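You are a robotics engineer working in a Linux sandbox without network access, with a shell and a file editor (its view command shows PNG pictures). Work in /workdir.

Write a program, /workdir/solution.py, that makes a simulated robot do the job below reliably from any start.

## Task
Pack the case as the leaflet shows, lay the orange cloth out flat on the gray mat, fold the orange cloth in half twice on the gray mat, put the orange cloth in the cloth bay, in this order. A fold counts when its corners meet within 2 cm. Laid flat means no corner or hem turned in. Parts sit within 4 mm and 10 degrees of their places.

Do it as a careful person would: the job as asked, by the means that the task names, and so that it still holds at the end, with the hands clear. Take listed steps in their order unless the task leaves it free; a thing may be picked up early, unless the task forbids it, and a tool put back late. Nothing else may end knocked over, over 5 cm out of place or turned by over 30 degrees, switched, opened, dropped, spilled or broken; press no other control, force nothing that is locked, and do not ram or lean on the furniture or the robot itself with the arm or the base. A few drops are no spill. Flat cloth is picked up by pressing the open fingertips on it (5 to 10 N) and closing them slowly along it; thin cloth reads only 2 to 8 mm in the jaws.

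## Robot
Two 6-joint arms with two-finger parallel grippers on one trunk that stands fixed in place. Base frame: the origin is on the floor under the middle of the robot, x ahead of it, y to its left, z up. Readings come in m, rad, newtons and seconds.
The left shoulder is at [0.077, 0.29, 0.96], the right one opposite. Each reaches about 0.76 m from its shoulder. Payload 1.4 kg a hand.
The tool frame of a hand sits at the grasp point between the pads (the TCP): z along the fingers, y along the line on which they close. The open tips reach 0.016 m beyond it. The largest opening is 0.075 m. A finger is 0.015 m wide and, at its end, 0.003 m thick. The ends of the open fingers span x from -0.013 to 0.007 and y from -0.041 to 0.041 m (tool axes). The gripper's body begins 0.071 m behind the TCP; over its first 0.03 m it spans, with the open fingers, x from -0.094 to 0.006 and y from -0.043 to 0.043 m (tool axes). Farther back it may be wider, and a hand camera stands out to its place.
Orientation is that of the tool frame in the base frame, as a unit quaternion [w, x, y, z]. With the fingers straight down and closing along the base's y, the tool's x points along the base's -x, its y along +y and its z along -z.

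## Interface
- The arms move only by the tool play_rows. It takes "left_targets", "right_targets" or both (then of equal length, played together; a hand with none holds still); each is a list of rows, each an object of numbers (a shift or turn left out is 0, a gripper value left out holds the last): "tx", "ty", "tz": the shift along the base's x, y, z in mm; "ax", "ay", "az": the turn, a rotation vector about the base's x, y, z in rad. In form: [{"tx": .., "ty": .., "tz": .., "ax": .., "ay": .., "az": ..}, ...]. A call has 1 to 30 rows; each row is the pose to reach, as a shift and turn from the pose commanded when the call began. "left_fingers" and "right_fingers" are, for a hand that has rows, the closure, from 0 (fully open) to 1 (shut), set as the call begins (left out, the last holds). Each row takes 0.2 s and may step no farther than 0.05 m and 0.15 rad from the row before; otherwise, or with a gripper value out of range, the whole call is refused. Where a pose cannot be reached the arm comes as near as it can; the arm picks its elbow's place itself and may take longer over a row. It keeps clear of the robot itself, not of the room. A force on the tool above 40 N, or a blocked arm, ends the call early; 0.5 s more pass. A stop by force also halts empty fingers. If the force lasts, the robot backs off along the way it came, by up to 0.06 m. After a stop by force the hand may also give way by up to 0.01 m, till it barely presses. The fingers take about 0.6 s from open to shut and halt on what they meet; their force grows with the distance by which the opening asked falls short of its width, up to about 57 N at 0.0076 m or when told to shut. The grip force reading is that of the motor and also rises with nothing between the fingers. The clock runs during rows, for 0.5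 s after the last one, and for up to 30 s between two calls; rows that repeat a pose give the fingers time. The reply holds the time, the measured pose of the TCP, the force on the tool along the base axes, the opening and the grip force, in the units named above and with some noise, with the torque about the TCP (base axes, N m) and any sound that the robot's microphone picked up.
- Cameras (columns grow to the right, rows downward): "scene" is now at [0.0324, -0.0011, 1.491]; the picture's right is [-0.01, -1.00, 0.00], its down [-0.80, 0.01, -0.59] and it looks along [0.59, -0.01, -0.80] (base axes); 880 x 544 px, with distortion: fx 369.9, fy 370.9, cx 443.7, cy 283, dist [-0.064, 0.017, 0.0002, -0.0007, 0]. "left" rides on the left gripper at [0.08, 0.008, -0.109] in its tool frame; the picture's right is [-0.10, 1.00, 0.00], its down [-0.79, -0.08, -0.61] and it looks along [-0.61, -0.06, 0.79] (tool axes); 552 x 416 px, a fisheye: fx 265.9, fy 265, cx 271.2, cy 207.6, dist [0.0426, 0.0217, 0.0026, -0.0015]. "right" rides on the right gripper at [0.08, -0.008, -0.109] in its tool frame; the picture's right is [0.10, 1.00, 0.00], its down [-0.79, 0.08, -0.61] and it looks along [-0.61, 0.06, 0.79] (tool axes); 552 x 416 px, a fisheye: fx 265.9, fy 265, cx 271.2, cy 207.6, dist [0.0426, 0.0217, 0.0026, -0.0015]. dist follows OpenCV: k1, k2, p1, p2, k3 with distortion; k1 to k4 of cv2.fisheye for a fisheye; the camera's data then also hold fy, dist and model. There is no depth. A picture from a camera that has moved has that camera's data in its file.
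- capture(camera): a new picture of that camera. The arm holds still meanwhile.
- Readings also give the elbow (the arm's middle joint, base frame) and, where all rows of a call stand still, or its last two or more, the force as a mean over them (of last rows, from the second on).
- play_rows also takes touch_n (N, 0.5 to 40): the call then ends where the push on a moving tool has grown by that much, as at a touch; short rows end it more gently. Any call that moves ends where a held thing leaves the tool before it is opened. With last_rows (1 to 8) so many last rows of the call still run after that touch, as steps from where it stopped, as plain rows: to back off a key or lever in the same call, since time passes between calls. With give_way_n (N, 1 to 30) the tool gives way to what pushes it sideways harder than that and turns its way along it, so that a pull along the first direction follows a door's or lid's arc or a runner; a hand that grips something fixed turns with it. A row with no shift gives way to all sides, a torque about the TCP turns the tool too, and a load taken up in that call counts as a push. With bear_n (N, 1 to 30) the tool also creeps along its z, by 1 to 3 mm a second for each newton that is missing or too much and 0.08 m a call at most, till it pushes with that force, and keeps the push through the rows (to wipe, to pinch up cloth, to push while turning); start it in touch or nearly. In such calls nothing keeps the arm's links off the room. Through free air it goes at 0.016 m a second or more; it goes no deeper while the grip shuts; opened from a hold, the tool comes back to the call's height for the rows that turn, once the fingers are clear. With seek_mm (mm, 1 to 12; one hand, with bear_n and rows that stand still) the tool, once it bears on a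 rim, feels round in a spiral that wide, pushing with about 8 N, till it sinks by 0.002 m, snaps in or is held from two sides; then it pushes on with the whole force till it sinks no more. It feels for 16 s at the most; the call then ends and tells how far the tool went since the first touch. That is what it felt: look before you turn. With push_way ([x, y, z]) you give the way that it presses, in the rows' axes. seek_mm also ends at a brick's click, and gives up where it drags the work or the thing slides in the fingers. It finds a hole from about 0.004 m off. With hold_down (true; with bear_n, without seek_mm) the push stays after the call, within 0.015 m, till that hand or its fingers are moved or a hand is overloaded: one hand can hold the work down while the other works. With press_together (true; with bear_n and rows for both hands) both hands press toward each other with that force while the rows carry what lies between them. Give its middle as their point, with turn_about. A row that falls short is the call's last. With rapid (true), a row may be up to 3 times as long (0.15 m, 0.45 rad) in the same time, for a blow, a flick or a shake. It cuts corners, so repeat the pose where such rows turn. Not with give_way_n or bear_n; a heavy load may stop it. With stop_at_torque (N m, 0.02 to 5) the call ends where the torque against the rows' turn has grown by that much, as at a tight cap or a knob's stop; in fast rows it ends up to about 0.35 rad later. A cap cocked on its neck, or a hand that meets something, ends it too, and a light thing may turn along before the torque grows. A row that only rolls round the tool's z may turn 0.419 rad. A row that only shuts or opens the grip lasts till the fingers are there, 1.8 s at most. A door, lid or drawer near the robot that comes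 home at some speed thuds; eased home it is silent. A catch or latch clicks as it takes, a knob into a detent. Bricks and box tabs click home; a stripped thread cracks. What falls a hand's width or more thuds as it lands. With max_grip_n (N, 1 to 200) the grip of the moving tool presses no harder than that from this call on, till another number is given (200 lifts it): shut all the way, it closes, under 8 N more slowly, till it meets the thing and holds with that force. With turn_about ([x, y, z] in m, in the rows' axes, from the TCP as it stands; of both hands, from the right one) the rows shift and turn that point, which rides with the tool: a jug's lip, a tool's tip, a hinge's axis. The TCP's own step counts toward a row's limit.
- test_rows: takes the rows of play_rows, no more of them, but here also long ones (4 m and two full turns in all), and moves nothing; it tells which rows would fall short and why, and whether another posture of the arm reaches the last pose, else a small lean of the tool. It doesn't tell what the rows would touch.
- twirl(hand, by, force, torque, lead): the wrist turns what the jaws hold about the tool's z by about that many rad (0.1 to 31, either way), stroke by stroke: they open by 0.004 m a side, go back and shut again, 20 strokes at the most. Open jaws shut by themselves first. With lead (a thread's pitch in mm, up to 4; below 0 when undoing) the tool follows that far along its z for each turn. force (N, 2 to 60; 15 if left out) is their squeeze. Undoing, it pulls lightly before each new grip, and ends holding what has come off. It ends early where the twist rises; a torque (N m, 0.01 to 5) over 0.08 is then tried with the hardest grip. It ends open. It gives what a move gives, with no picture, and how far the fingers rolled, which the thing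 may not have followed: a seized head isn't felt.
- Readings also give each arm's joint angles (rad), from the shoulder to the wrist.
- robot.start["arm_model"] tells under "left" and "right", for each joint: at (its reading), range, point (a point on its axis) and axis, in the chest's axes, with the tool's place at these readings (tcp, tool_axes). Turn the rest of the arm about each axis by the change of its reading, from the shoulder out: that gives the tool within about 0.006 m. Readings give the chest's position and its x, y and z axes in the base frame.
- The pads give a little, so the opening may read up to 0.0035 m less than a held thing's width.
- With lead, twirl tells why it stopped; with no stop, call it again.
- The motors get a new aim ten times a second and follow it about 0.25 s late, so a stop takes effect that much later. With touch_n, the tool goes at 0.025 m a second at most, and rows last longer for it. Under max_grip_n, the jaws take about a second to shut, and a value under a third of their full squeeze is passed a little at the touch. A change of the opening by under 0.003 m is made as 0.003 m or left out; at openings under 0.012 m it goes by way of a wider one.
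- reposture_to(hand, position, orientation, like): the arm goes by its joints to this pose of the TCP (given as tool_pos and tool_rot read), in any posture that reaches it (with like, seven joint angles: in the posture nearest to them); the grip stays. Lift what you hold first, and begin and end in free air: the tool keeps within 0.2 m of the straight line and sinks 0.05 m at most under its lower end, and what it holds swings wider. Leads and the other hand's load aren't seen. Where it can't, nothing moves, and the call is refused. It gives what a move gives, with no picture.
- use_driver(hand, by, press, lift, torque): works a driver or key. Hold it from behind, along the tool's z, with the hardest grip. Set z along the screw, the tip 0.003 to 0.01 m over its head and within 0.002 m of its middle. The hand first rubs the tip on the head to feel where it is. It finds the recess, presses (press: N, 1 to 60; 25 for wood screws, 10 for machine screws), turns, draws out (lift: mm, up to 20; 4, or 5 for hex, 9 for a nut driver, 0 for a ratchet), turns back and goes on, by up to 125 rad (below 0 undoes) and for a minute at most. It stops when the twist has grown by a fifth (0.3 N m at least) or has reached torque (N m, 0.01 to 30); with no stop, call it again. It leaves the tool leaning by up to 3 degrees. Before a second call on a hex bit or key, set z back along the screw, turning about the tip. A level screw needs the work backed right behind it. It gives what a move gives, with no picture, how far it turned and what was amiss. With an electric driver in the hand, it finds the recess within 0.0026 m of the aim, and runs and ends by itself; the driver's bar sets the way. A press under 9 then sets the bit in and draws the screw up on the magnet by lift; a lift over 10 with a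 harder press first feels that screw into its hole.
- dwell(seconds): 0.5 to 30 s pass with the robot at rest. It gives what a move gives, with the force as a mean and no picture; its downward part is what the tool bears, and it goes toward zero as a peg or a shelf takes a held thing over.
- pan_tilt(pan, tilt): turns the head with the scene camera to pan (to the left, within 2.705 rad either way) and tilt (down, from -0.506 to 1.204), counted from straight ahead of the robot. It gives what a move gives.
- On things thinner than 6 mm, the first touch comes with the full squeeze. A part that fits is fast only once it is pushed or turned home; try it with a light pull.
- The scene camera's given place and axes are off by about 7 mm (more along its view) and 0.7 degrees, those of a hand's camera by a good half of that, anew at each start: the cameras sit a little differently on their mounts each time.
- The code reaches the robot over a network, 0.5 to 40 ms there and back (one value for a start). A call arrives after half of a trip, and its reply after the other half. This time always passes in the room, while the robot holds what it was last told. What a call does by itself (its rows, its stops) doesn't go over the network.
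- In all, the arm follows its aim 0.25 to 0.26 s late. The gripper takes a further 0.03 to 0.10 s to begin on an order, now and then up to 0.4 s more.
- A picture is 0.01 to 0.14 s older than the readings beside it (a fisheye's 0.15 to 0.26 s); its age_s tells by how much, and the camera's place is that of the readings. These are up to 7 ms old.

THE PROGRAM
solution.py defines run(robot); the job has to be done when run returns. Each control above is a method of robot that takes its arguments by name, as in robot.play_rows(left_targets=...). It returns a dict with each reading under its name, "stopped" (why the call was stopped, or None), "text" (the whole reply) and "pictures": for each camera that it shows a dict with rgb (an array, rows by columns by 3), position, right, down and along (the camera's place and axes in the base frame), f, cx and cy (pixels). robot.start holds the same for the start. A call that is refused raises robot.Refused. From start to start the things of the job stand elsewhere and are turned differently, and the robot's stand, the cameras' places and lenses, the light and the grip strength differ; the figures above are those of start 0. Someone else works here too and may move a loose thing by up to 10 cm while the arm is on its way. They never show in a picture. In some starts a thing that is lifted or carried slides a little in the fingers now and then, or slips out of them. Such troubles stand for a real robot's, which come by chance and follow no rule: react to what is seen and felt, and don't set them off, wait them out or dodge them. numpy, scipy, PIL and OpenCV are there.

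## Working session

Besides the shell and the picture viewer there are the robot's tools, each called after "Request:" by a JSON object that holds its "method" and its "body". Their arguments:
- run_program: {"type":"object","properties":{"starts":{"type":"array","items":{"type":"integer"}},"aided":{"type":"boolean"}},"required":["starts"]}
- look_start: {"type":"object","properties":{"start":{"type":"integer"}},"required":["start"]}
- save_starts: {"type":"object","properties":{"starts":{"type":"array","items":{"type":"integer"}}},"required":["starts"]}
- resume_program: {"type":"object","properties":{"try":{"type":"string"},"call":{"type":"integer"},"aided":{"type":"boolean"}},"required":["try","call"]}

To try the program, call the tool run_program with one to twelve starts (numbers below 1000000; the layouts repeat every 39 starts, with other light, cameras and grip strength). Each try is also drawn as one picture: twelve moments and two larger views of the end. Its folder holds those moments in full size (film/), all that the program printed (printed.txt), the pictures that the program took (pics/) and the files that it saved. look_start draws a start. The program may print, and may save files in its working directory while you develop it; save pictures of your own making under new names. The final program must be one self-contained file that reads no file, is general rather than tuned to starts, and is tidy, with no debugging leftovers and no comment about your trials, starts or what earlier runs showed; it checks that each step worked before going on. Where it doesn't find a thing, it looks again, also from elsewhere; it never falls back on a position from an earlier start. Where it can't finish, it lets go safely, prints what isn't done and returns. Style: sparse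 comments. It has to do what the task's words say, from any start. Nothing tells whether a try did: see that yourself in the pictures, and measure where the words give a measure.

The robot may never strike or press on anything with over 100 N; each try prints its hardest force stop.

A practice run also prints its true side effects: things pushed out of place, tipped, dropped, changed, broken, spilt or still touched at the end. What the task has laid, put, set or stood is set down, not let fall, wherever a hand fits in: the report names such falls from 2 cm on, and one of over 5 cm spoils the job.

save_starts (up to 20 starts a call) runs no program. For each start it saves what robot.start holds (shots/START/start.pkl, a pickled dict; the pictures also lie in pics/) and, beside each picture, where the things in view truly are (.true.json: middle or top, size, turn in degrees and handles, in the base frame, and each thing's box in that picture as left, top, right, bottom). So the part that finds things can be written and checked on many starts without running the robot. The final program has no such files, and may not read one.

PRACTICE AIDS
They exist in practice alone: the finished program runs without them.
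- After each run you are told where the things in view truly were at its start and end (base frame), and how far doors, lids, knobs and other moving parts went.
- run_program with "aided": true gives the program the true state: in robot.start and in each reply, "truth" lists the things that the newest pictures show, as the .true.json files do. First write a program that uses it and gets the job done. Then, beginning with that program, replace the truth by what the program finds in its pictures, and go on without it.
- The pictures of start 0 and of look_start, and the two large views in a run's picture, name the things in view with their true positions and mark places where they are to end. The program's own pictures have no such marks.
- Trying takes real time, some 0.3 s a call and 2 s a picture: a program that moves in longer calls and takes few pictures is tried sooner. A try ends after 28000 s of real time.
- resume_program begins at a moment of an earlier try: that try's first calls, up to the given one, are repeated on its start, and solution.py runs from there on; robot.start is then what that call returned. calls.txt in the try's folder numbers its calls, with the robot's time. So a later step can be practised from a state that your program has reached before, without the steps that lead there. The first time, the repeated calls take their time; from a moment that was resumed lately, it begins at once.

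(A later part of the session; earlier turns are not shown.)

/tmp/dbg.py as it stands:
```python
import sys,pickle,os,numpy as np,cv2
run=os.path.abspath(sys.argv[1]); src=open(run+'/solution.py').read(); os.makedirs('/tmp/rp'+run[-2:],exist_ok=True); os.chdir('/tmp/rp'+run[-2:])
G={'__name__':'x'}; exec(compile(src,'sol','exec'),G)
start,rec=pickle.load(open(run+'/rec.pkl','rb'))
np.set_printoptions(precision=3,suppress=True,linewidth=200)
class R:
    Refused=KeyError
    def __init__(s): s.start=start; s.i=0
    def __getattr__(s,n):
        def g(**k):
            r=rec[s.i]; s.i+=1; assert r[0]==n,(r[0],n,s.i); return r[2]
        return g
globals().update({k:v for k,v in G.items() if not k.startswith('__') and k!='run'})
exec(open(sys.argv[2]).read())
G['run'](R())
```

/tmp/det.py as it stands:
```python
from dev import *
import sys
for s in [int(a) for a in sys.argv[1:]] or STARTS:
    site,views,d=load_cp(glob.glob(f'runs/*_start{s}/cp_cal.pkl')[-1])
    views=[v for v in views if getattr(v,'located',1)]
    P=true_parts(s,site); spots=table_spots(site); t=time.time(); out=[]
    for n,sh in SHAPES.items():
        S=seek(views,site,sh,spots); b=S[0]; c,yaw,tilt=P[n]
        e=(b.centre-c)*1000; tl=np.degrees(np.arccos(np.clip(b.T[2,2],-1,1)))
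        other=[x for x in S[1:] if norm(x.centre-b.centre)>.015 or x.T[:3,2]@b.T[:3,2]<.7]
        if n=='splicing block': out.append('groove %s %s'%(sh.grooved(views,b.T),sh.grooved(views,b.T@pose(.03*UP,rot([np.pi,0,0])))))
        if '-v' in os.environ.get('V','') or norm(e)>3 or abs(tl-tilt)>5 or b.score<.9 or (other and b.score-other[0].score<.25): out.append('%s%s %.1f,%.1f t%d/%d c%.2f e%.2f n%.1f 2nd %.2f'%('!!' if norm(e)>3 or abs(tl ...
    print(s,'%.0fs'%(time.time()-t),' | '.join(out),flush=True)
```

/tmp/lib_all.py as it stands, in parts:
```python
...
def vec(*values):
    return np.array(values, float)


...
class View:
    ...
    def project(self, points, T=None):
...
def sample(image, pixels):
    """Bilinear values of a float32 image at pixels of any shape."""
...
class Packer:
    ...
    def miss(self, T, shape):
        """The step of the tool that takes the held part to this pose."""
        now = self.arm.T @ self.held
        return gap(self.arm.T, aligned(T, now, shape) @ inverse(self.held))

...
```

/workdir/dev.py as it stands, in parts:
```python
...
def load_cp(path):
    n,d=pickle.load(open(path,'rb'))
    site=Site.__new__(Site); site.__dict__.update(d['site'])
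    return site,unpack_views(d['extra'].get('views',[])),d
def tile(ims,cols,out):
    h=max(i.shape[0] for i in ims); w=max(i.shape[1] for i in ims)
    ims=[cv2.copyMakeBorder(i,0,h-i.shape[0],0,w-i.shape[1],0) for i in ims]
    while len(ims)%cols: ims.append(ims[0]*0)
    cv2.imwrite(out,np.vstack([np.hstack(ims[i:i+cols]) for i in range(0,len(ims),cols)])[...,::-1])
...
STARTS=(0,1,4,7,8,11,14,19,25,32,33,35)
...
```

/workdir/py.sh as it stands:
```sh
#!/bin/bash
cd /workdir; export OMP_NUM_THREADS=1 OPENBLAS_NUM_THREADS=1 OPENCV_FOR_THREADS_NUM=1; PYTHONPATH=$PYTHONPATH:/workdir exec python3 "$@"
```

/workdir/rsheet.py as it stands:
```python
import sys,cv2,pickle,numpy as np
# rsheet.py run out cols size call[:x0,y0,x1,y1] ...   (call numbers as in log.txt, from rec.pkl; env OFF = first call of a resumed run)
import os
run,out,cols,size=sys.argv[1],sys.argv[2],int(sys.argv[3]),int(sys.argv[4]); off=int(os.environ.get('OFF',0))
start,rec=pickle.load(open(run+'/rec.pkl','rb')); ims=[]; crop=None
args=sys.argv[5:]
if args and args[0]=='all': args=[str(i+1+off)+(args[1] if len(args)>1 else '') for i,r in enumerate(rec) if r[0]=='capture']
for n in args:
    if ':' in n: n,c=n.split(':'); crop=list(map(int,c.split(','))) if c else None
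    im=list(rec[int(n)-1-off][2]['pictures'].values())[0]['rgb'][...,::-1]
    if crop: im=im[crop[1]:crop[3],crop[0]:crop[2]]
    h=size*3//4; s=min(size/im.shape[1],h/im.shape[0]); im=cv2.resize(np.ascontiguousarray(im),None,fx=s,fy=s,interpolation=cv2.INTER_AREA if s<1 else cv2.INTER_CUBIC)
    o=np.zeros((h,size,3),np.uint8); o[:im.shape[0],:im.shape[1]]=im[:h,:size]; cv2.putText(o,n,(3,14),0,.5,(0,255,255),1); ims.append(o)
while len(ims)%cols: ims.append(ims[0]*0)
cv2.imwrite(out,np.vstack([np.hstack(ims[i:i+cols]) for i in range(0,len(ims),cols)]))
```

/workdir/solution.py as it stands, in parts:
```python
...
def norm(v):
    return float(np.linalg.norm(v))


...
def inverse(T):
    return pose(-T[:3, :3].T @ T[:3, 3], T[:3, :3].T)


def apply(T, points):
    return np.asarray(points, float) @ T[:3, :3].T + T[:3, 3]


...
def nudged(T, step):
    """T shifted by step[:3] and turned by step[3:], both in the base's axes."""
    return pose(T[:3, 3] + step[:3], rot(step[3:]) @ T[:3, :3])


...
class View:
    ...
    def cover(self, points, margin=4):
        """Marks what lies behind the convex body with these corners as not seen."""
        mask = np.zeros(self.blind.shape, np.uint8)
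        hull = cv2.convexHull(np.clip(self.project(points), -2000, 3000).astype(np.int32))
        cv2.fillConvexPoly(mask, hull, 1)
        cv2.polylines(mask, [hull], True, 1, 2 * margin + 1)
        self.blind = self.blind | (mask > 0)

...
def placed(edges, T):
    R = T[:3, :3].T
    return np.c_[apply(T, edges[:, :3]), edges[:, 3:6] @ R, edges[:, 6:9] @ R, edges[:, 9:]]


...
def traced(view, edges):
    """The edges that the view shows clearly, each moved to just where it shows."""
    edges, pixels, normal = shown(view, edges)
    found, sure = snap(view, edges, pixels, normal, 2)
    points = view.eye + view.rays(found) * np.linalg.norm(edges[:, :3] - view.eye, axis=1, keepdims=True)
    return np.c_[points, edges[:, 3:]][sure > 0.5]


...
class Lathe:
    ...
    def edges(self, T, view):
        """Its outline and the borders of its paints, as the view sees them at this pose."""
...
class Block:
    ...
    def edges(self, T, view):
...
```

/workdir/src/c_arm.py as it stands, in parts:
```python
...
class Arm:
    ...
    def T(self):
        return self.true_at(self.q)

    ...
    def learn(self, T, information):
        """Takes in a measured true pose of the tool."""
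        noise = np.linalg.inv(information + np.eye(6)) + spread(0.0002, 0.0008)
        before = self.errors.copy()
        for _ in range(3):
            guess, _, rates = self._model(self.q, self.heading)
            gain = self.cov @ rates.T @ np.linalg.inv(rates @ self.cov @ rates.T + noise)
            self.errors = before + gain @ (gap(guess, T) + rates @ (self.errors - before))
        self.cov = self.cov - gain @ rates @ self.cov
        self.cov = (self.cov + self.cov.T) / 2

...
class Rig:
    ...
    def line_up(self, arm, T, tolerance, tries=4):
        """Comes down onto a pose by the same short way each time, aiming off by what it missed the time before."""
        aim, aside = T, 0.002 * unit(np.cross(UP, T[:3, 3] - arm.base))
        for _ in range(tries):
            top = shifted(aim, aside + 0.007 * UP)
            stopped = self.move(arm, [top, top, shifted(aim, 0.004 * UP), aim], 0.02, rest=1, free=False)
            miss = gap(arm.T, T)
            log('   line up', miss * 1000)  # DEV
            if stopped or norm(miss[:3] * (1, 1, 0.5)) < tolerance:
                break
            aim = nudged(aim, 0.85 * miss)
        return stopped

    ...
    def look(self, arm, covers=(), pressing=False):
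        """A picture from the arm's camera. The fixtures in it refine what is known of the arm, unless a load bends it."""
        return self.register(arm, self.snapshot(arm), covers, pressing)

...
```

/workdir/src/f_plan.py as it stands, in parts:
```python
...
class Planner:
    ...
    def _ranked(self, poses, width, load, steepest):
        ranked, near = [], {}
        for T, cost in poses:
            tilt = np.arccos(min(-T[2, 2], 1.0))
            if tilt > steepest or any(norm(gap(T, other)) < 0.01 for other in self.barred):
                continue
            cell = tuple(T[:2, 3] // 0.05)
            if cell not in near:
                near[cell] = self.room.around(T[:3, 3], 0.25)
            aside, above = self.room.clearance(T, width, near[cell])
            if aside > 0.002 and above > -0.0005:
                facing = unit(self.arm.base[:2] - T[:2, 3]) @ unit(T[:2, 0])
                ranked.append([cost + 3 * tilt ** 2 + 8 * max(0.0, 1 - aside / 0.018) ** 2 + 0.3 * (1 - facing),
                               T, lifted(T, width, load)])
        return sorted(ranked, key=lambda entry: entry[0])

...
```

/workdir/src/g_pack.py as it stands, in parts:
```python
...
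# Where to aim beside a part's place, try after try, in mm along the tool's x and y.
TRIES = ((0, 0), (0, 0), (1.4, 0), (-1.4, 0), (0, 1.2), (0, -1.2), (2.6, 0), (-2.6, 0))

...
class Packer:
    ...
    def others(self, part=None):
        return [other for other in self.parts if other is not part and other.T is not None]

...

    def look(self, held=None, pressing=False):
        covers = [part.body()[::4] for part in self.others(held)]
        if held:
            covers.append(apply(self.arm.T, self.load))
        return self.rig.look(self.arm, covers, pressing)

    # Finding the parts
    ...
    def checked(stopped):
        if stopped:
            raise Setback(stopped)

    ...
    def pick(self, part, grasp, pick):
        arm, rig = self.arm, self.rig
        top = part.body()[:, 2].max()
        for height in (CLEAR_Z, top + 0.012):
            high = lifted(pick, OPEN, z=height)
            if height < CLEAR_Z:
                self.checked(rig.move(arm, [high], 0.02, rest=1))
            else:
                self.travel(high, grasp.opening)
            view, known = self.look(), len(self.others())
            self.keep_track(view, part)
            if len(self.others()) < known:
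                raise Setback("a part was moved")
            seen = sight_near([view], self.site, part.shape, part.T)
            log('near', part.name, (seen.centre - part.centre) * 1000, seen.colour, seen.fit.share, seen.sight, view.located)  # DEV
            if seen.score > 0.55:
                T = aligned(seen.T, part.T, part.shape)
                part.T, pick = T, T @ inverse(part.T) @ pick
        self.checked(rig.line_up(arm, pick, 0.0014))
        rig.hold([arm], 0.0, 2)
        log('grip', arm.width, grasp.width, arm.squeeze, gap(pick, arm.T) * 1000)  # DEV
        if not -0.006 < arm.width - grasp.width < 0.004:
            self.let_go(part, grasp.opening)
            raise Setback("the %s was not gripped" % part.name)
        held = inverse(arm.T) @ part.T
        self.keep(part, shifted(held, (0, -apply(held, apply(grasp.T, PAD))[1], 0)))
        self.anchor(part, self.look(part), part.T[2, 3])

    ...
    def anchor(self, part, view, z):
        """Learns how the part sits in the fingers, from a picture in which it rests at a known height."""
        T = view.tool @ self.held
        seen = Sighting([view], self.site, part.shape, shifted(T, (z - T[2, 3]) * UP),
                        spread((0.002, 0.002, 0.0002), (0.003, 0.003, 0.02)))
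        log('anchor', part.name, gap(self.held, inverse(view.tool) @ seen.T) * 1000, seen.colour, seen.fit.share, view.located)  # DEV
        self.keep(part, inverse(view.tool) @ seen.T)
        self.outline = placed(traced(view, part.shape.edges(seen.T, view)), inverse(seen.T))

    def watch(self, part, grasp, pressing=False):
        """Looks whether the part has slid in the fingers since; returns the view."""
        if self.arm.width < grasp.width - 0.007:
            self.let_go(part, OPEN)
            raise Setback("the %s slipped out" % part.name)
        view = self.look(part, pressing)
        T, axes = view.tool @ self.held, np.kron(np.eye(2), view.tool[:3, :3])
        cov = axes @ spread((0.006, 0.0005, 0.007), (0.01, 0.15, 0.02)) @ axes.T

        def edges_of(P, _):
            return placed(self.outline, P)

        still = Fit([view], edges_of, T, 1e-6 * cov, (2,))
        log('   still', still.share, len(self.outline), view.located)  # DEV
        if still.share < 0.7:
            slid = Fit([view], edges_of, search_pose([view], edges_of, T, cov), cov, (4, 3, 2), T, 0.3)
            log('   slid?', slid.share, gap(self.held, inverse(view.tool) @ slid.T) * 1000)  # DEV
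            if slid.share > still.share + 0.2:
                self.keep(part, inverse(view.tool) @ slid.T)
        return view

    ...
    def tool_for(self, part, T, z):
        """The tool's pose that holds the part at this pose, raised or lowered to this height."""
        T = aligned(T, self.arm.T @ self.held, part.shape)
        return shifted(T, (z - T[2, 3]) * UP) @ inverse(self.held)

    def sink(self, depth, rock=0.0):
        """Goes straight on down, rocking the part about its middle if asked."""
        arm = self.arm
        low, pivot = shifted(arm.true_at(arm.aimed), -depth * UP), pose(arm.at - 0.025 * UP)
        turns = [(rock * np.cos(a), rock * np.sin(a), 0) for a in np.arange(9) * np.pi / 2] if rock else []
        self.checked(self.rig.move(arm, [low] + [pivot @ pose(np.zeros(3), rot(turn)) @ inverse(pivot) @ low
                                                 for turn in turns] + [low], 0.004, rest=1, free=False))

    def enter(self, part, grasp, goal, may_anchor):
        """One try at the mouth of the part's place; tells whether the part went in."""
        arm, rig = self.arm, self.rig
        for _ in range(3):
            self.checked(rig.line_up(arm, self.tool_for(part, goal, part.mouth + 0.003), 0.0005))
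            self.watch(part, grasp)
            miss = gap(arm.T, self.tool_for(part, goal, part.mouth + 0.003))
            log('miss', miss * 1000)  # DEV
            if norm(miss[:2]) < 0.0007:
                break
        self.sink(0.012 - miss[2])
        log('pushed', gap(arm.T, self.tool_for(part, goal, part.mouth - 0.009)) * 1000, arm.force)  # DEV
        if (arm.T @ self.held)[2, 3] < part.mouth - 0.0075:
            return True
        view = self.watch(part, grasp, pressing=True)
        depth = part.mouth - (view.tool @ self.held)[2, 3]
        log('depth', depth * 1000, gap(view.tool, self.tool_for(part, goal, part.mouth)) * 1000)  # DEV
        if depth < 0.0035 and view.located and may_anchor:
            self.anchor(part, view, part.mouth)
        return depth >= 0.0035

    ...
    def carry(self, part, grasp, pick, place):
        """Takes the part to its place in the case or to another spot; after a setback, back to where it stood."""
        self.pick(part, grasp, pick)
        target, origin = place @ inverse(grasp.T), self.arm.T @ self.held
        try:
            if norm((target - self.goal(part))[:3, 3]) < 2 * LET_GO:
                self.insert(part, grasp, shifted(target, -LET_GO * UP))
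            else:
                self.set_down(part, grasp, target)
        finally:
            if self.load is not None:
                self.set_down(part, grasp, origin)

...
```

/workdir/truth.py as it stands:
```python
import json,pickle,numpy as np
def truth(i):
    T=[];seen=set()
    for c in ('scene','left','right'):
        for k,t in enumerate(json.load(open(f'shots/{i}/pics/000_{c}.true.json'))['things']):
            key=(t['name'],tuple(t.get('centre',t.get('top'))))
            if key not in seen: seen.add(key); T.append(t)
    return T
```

View /workdir/v/a.png

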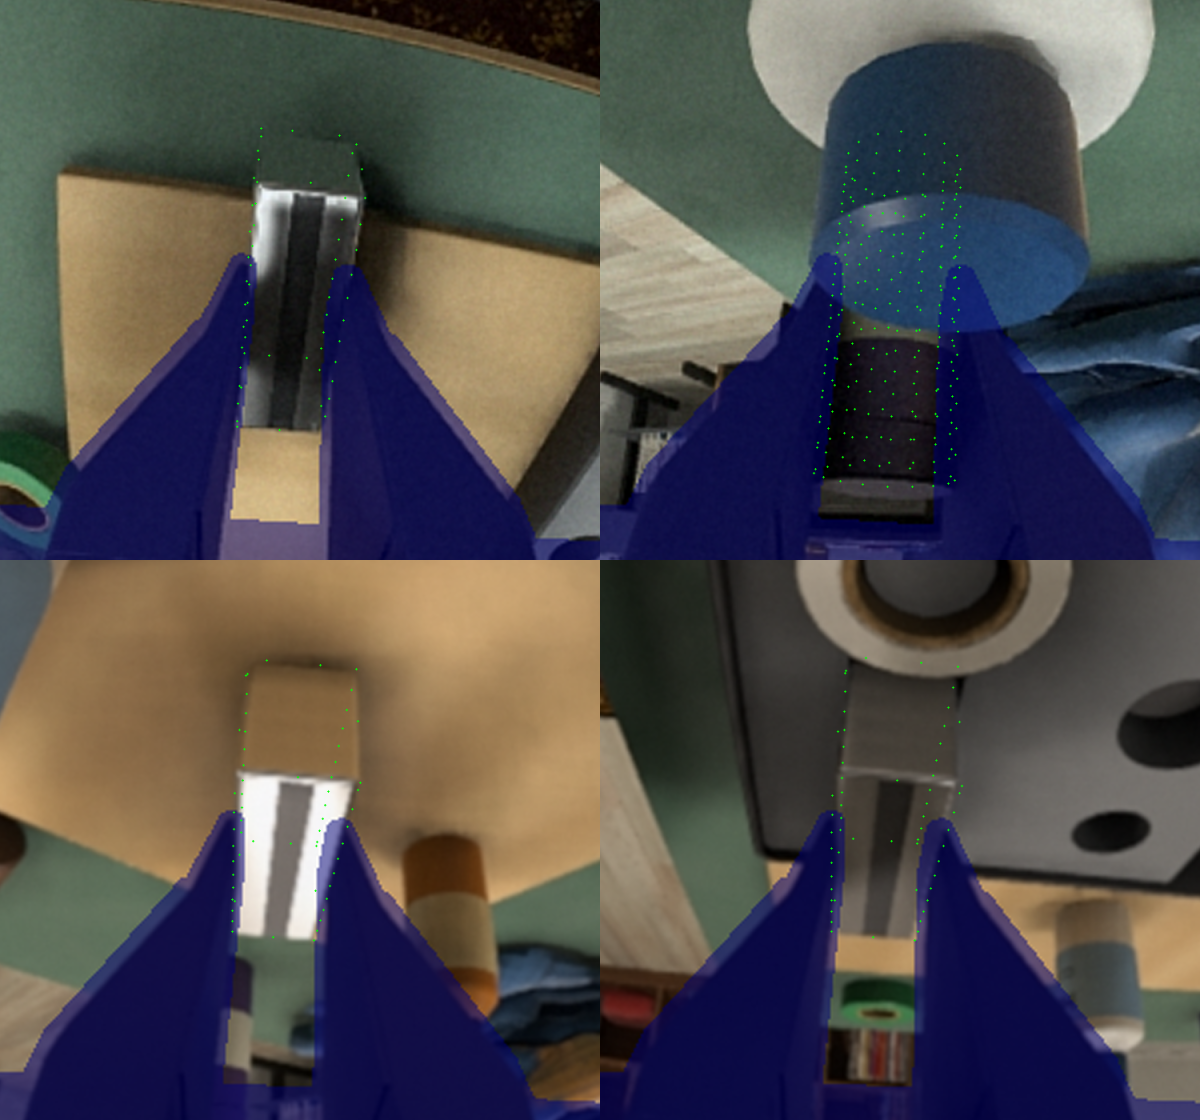

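```bash
cd /workdir && python3 - <<'E'
def sub(s,a,b):
    assert s.count(a)==1,(s.count(a),a); return s.replace(a,b)
p='src/g_pack.py'; s=open(p).read()
s=sub(s,"TRIES = ((0, 0), (0, 0), (1.4, 0), (-1.4, 0), (0, 1.2), (0, -1.2), (2.6, 0), (-2.6, 0))","TRIES = ((0, 0), (0, 0), (-1.3, 0), (1.3, 0), (-2.6, 0), (2.6, 0), (0, 1.2), (0, -1.2))")
s=sub(s,'''    def look(self, held=None, pressing=False):
        covers = [part.body()[::4] for part in self.others(held)]
        if held:
            covers.append(apply(self.arm.T, self.load))
        return self.rig.look(self.arm, covers, pressing)
''','''    def look(self, part=None, pressing=False):
        """A picture from the hand, with what stands before the given part marked as hiding it."""
        bodies = [other.body()[::4] for other in self.others(part)]
        own = [] if part is None else [part.body() if self.load is None else apply(self.arm.T, self.load)]
        view = self.rig.look(self.arm, bodies + own, pressing)
        for body, behind in itertools.product(bodies, own):
            if norm(body.mean(0) - view.eye) < norm(behind.mean(0) - view.eye) and body[:, 2].max() > behind[:, 2].min():
                view.cover(body, 2)
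        return view
''')
s=sub(s,"view, known = self.look(), len(self.others())","view, known = self.look(part), len(self.others())")
s=sub(s,"            if seen.score > 0.55:\n                T = aligned","            if seen.score > 0.55 and seen.sight > 0.4:\n                T = aligned")
s=sub(s,"        self.outline = placed(traced(view, part.shape.edges(seen.T, view)), inverse(seen.T))\n","        self.trace(part, view)\n\n    def trace(self, part, view):\n        T = view.tool @ self.held\n        self.outline = placed(traced(view, part.shape.edges(T, view)), inverse(T))\n")
s=sub(s,'''        view = self.look(part, pressing)
        T, axes''','''        view = self.look(part, pressing)
        if len(self.outline) < 14:
            self.trace(part, view)
        T, axes''')
s=sub(s,"        if still.share < 0.7:","        if still.share < 0.6 and still.expected > 12:")
s=sub(s,"if slid.share > still.share + 0.2:","if slid.share > max(still.share + 0.25, 0.55):")
s=sub(s,'''        for _ in range(3):
            self.checked(rig.line_up(arm, self.tool_for(part, goal, part.mouth + 0.003), 0.0005))''','''        for _ in range(2):
            self.checked(rig.line_up(arm, self.tool_for(part, goal, part.mouth + 0.003), 0.0009))''')
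s=sub(s,"            if norm(miss[:2]) < 0.0007:","            if norm(miss[:2]) < 0.001:")
s=sub(s,"self.sink(0.012 - miss[2])","self.sink(0.01 - miss[2])")
s=sub(s,"part.mouth - 0.009)) * 1000","part.mouth - 0.007)) * 1000")
s=sub(s,"< part.mouth - 0.0075:","< part.mouth - 0.0055:")
s=sub(s,"        self.pick(part, grasp, pick)\n        target","        part.T = pick @ inverse(grasp.T)\n        self.pick(part, grasp, pick)\n        target")
open(p,'w').write(s)
p='src/c_arm.py'; s=open(p).read()
s=sub(s,"aim = nudged(aim, 0.85 * miss)","aim = nudged(aim, miss * (0.85 if norm(miss[:3]) > 0.0025 else 0.4))")
s=sub(s,"norm(miss[:3] * (1, 1, 0.5)) < tolerance","norm(miss[:3] * (1, 1, 0.4)) < tolerance")
open(p,'w').write(s)
p='src/f_plan.py'; s=open(p).read()
s=sub(s,"np.arccos(min(-T[2, 2], 1.0))","np.arccos(np.clip(-T[2, 2], -1, 1))")
open(p,'w').write(s)
E
cp /tmp/dbg.py /tmp/det.py /tmp/plan.py /workdir/v/ 2>/dev/null; ls runs/006* runs/007* -d; ls runs/007_start6 runs/007_start6/film; tail -45 runs/007_start6/solution.py; ls runs/011_start*/cp_*
```

```text
runs/006_start6
runs/007_start6
runs/007_start6:
calls.txt
cp_kite.pkl
film
film.png
log.txt
pics
printed.txt
rec.pkl
solution.py

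runs/007_start6/film:
00_0s.png
01_12s.png
02_26s.png
03_37s.png
04_49s.png
05_65s.png
06_73s.png
07_84s.png
08_95s.png
09_103s.png
10_111s.png
11_117s.png
        def g(**k):
            _now[1]+=1
            r=f(**k); _now[0]=r.get('time',_now[0])
            if r.get('truth'): s.truth=r['truth']
            if r.get('stopped'): log('  STOP',r['stopped'][:110])
            s.rec.append((n,k,r)); return r
        return g
def checkpoint(name,rig,**extra):
    rb=rig.robot; rig.robot=None
    try: pickle.dump((_now[1],dict(site=rig.site.__dict__,fix=rig.scene_fix,arms={n:{k:v for k,v in a.__dict__.items() if k!='chain'} for n,a in rig.arms.items()},start=rb.start0 if 'start0' in rb.__dict__ else rb.start,extra=extra)),open('cp_%s.pkl'%name,'wb'))
    finally: rig.robot=rb
    log('checkpoint',name,'call',_now[1])
def restore(robot,path):
    n,d=pickle.load(open(path,'rb')); now=robot.start; robot.start=d['start']; robot.start0=d['start']; rig=Rig(robot); _now[1]=n
    rig.site=Site.__new__(Site); rig.site.__dict__.update(d['site']); rig.scene_fix=d['fix']
    for k,a in rig.arms.items(): a.__dict__.update(d['arms'][k])
    return rig,d['extra']
def run(robot):
    robot=Tap(robot); t=_time.time()
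    try: experiment(robot)
    except Exception:
        log(traceback.format_exc()); print(traceback.format_exc()[-600:])
    finally:
        log('wall',_time.time()-t); pickle.dump((robot.start,robot.rec),open('rec.pkl','wb'))
def cloth(robot): return [t for t in robot.truth if t['name']=='orange cloth'][0]
def experiment(robot):
    rig,_=restore(robot,'/workdir/runs/006_start6/cp_cal.pkl'); S=rig.site; L,R=rig.left,rig.right
    rig._take(robot.dwell(seconds=0.5)); L.command=L.read.copy(); t0=_time.time()
    M=S.poses['mat']; off=np.r_[M[:2,3]-[0.395,0.09],0]
    def show(tag):
        rig.scene(); c=cloth(robot); own=np.array(c['own_corners'])+off; log(tag,own.round(3).tolist(),c['lies_open'],'wall',_time.time()-t0); return own
    # stiffness
    T=rig.hover(R,apply(M,(-0.08,-0.17,TABLE_Z+TIP+0.08))); rig.go({R:T},0.02); T=shifted(T,-UP*0.078); rig.move(R,[T],0.015,rest=1); D=[]
    for d in ((0,0,0),(0,0,-5),(0,0,-10),(0,0,-20),(0,0,-30),(8,0,-30),(-8,0,-30),(0,8,-30),(0,-8,-30),(0,0,-20),(0,0,-10),(0,0,0)):
        q=R.joints_for(shifted(T,np.array(d)/1000))[0]; rig.play({R:[q]*4},free=False)
        J=R.chain.forward(R.q)[1]; tau=J.T@np.r_[R.force,rig.reply['right_ft_torque']]; dq=R.chain.solve(R.command,R.q)[0]-R.q
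        log(d,(R.at-T[:3,3])*1000,R.force,tau.round(2),(dq*1000).round(0))
    rig.move(R,[shifted(T,UP*0.15)]); rig.park([R]); log('wall',_time.time()-t0)
    # kite along y
    a=apply(M,(-0.02,-0.15,1.14)); rig.go({L:rig.hover(L,a,0,0.5)}); show('hang')
    path=[];q=L.q
    for y,z in ((-0.15,1.10),(-0.1,1.02),(0.0,0.92),(0.1,0.83),(0.2,0.77),(0.25,0.77)):
        path+=rig.swing(L,rig.hover(L,apply(M,(-0.02,y,z)),-0.8*(y+0.15)/0.4,0.3),0.03,q)[:-2]; path+=[L.joints_for(rig.hover(L,apply(M,(-0.02,y,z)),-0.8*(y+0.15)/0.4,0.3))[0]]; q=path[-1]
    rig.play({L:path}); own=show('kite'); rig.look(L); checkpoint('kite',rig)
    rig.go({R:rig.hover(R,apply(M,(0,-0.1,0.95)))}); rig.look(R)
runs/011_start0/cp_packed.pkl
runs/011_start33/cp_packed.pkl
runs/011_start35/cp_packed.pkl
```

View /workdir/runs/007_start6/film.png

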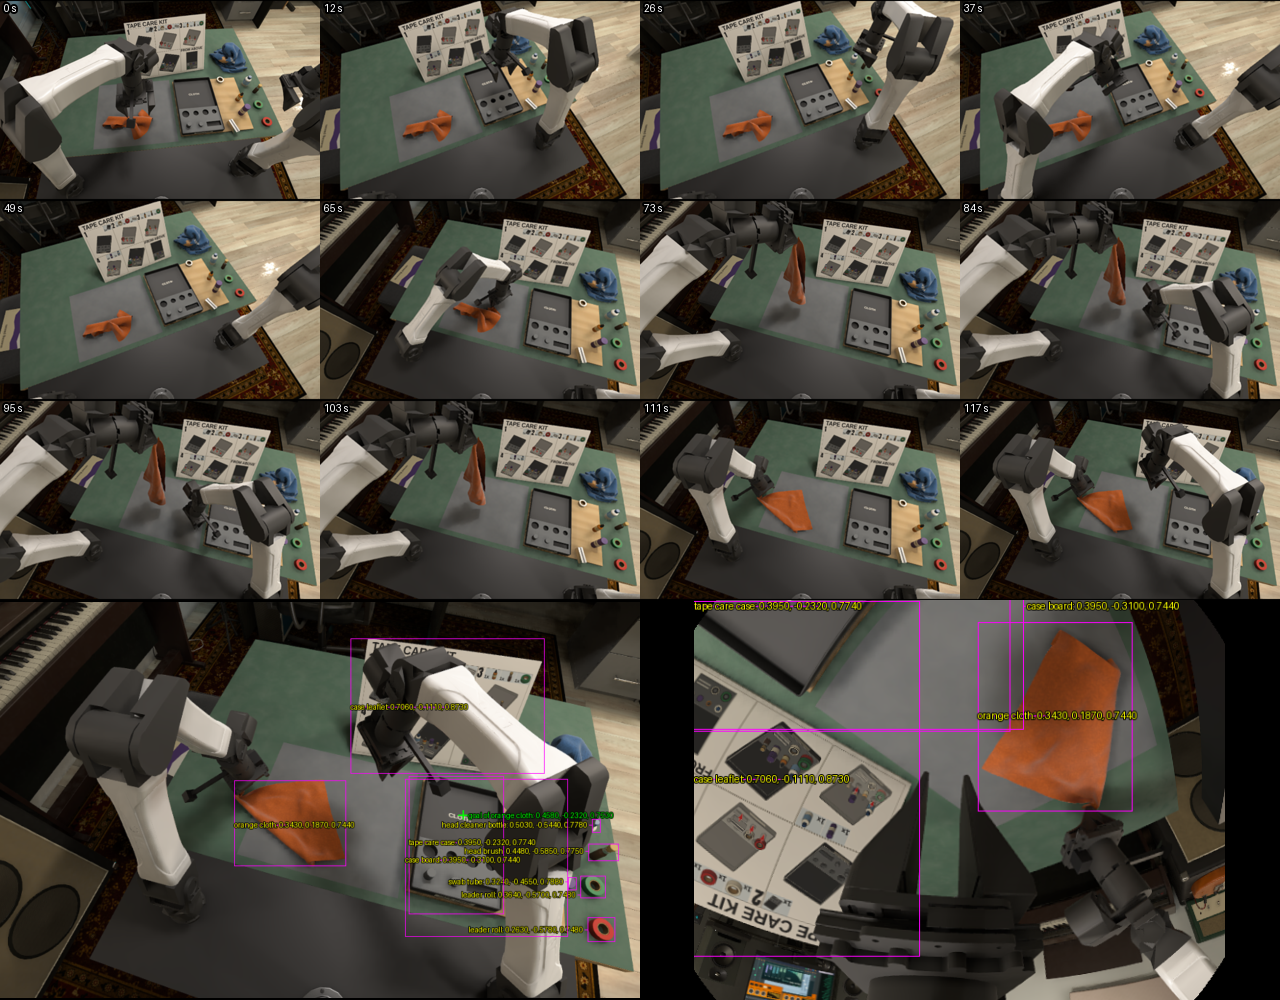

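```bash
cd /workdir && cat > /tmp/cl0.py <<'E'
from dev import *
import collections
C=collections.Counter(); ims=[]
for s in range(39):
    T=truth(s); m=[t for t in T if t['name']=='gray mat']; c=[t for t in T if t['name']=='orange cloth'][0]
    if m: m=vec(*m[0].get('top',m[0].get('centre'))[:2]); C[tuple(m.round(3))]+=1
    if s==0: print(c)
for k in sorted(C): print(k,C[k])
for s in STARTS:
    site,views,d=load_cp(glob.glob(f'runs/008_start{s}/cp_cal.pkl')[-1]); v=views[0]; M=site.poses['mat']
    T=truth(s); m=[t for t in T if t['name']=='gray mat'][0]; m=vec(*m['top'][:2],0); c=[t for t in T if t['name']=='orange cloth'][0]
    X,Y=np.meshgrid(np.arange(.17,-.17,-.001),np.arange(.28,-.12,-.001),indexing='ij')
    im=sample(v.rgb.astype(np.float32),v.project(apply(M,np.dstack([X,Y,0*X+.745])))).astype(np.uint8).copy()
    for k,p in enumerate(np.array(c['own_corners'])-m): cv2.putText(im,str(k),(int((.28-p[1])*1000)-4,int((.17-p[0])*1000)+4),0,.45,(0,255,255),1)
    ims.append(im)
tile(ims,4,'v/a.png')
E
./py.sh /tmp/cl0.py
```

```text
{'name': 'orange cloth', 'centre': [0.459, 0.244, 0.753], 'corners': [[0.539, 0.15, 0.746], [0.507, 0.333, 0.758], [0.447, 0.353, 0.746], [0.407, 0.147, 0.769]], 'top_z': 0.791, 'own_corners': [[0.447, 0.353, 0.746], [0.47, 0.293, 0.741], [0.539, 0.15, 0.746], [0.383, 0.254, 0.741]], 'lies_open': 0.29, 'box': [287, 296, 380, 359]}
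(np.float64(0.345), np.float64(-0.01)) 1
(np.float64(0.345), np.float64(0.04)) 4
(np.float64(0.345), np.float64(0.09)) 2
(np.float64(0.345), np.float64(0.14)) 5
(np.float64(0.345), np.float64(0.19)) 1
(np.float64(0.395), np.float64(0.04)) 3
(np.float64(0.395), np.float64(0.09)) 17
(np.float64(0.395), np.float64(0.14)) 2
(np.float64(0.395), np.float64(0.19)) 1
(np.float64(0.445), np.float64(0.09)) 1
(np.float64(0.445), np.float64(0.14)) 2
```

View /workdir/v/a.png

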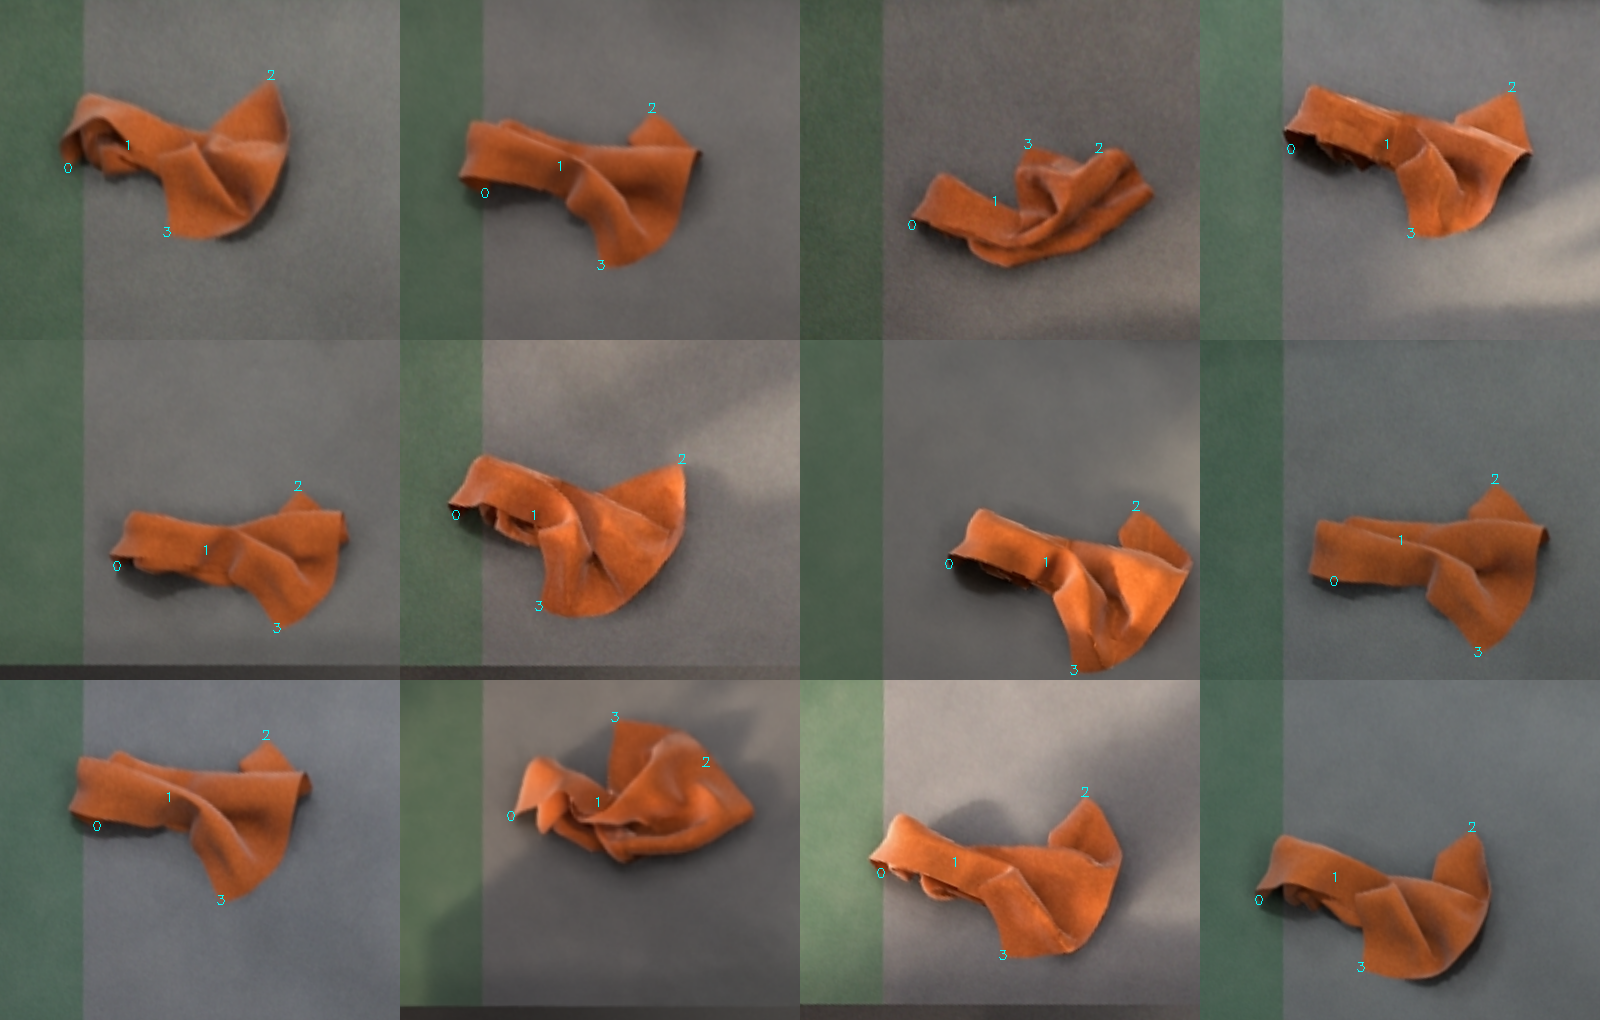

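```bash
cd /workdir && sed -n '/^def cloth/,$p' runs/006_start6/solution.py; cat runs/006_start6/log.txt | cut -c1-200 | tail -12; cat runs/007_start6/log.txt | cut -c1-220; python3 rsheet.py runs/007_start6 v/a.png 2 800 all; grep -c . runs/007_start6/calls.txt
```

```text
def cloth(robot): return [t for t in robot.truth if t['name']=='orange cloth'][0]
def experiment(robot):
    rig=Rig(robot); views=rig.calibrate(); S=rig.site
    log([(n,gap(np.eye(4),inverse(S.poses['case'])@T)[[0,1,5]].round(4).tolist()) for n,T in S.poses.items()],[v.located for v in views[1:]])
    checkpoint('cal',rig)
    rig.face(apply(S.poses['mat'],(0,0,TABLE_Z))); rig.scene()
    off=S.poses['mat'][:2,3]-[t for t in robot.truth if t['name']=='gray mat'][0]['top'][:2]
    c=np.array(cloth(robot)['own_corners']); c[:,:2]+=off; log(c)
    L=rig.left; mid=np.array(cloth(robot)['centre'])+np.r_[off,0]
    p=c[2]+unit((mid-c[2])*[1,1,0])*0.012; p[2]=TABLE_Z+TIP
    T=rig.hover(L,p+UP*0.06); rig.go({L:T},0.04); rig.look(L)
    rig.move(L,[shifted(T,-UP*0.055)],0.012); log(gap(shifted(T,-UP*0.055),L.T),L.force); rig.look(L)
    r=rig.hold([L],rows=6,bear_n=6); log(r['text'][:700]); log(L.at-p,L.force)
    r=rig.hold([L],0.0,rows=6,bear_n=6); log(L.at-p,L.force,L.width,L.squeeze); rig.look(L)
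    rig.move(L,[shifted(T,UP*0.03)],0.02); log(gap(shifted(T,UP*0.03),L.T),L.width); rig.look(L); rig.scene()
    top=pose(apply(S.poses['mat'],(-0.03,0.05,1.17)),facing_down(-0.6,1.2)); log(L.margin(top))
    rig.go({L:top}); log(L.width); rig.scene(); log(cloth(robot)); rig.look(L)
    robot.dwell(seconds=2); rig.scene(); log(cloth(robot))
right_gripper_width: 0.075
right_gripper_force: 0.1
right_joint angles: [-1.389, 0.176, 0.0, 1.709, 1.253, 1.58, 0.016]
right_elbow: [0.0718, -0.
[31 62s] [-0.0005 -0.0003  0.0017] [-0.46  1.01  4.6 ]
[32 65s] [-0.0012 -0.0013  0.001 ] [-2.94  2.39  7.92] 0.0015 58.0000
[34 66s] [-0.0007  0.0016 -0.0186  0.0081  0.0111  0.0011] 0.0015
[36 66s] 0.9818
[37 70s] 0.0015
[38 70s] {'name': 'orange cloth', 'centre': [0.368, 0.136, 0.978], 'corners': [[0.425, 0.141, 0.904], [0.398, 0.196, 0.932], [0.314, 0.152, 0.895], [0.333, 0.092, 0.846]], 'top_z': 1.177, 'own_corners
[41 72s] {'name': 'orange cloth', 'centre': [0.371, 0.135, 0.978], 'corners': [[0.424, 0.149, 0.898], [0.396, 0.202, 0.934], [0.321, 0.149, 0.893], [0.349, 0.091, 0.845]], 'top_z': 1.177, 'own_corners
[41 72s] wall 155.7787
[28 82s] (0, 0, 0) [1.3542 0.4288 0.2432] [-0.4   0.41  1.42] [ 0.22 -0.4  -0.15  0.12 -0.12 -0.01] [-2. 13.  6.  1.  5.  5.]
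[29 83s] (0, 0, -5) [ 0.6834  0.4699 -3.2808] [-2.13 -0.99  3.59] [ 0.19 -0.76  0.31  0.63 -0.09  0.05] [ 5. 15.  5. -8.  7. -2.]
[30 84s] (0, 0, -10) [ 0.6092  0.6421 -3.4832] [-0.38 -0.39  6.39] [ 0.04 -2.   -0.8   0.34  0.06 -0.07] [  5.  27.  12. -22.   6.  11.]
[31 86s] (0, 0, -20) [ 0.5013  0.9339 -3.8917] [-1.23 -1.53 11.75] [-0.07 -3.41 -1.01  0.92  0.16 -0.08] [  3.  52.  15. -49.   4.  10.]
[32 87s] (0, 0, -30) [ 0.7527  0.5999 -4.2876] [-1.95 -1.33 17.23] [ 0.14 -5.09 -1.67  1.24  0.11 -0.05] [  1.  77.  17. -76.  -1.  10.]
[33 88s] (8, 0, -30) [ 1.9879  0.7489 -3.9002] [-3.84  0.32 15.71] [ 0.87 -4.55 -1.25  1.37 -0.23  0.18] [ -12.   68.    9. -107.    2.  -14.]
[34 90s] (-8, 0, -30) [-0.4591  1.5633 -4.5527] [ 3.75  0.88 16.96] [-0.59 -5.89 -3.69  0.11  0.14 -0.12] [ 14.  65.  44. -86.   4.  19.]
[35 91s] (0, 8, -30) [ 0.1229  2.3479 -3.9249] [-2.7 -4.7 15.3] [-0.57 -4.01 -0.32  1.81  0.22 -0.12] [ 16.  72.   2. -97.  -1.  20.]
[36 92s] (0, -8, -30) [ 0.7869 -0.2644 -4.5116] [-0.78  3.44 17.72] [ 1.02 -5.86 -3.2   0.45 -0.25  0.15] [-15.  73.  30. -74.   0. -17.]
[37 94s] (0, 0, -20) [ 0.5116  1.1938 -3.8686] [-3.07 -2.8  10.68] [-0.03 -2.62  0.04  1.42  0.08 -0.02] [  4.  47.   4. -57.   8.  11.]
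[38 95s] (0, 0, -10) [ 0.2684  1.0712 -3.5294] [1.47 1.39 6.96] [ 0.04 -2.64 -1.86 -0.19  0.03 -0.01] [  3.  27.  11. -22.   8.   9.]
[39 96s] (0, 0, 0) [-0.9889 -0.3877 -0.6203] [ 2.41  1.75 -2.08] [-0.08  0.05 -0.9  -0.82  0.03 -0.02] [  2. -10. -12.   9.   9.   6.]
[41 103s] wall 94.6074
[43 105s] hang [[0.342, -0.083, 0.778], [0.421, -0.004, 0.911], [0.385, -0.071, 1.142], [0.357, -0.08, 0.884]] 0.1100 wall 107.7689
[45 111s] kite [[0.29, 0.043, 0.741], [0.389, 0.145, 0.741], [0.384, 0.336, 0.756], [0.475, 0.144, 0.741]] 0.5800 wall 133.7315
[46 111s] checkpoint kite call 46
[48 117s] wall 154.7969
65
```

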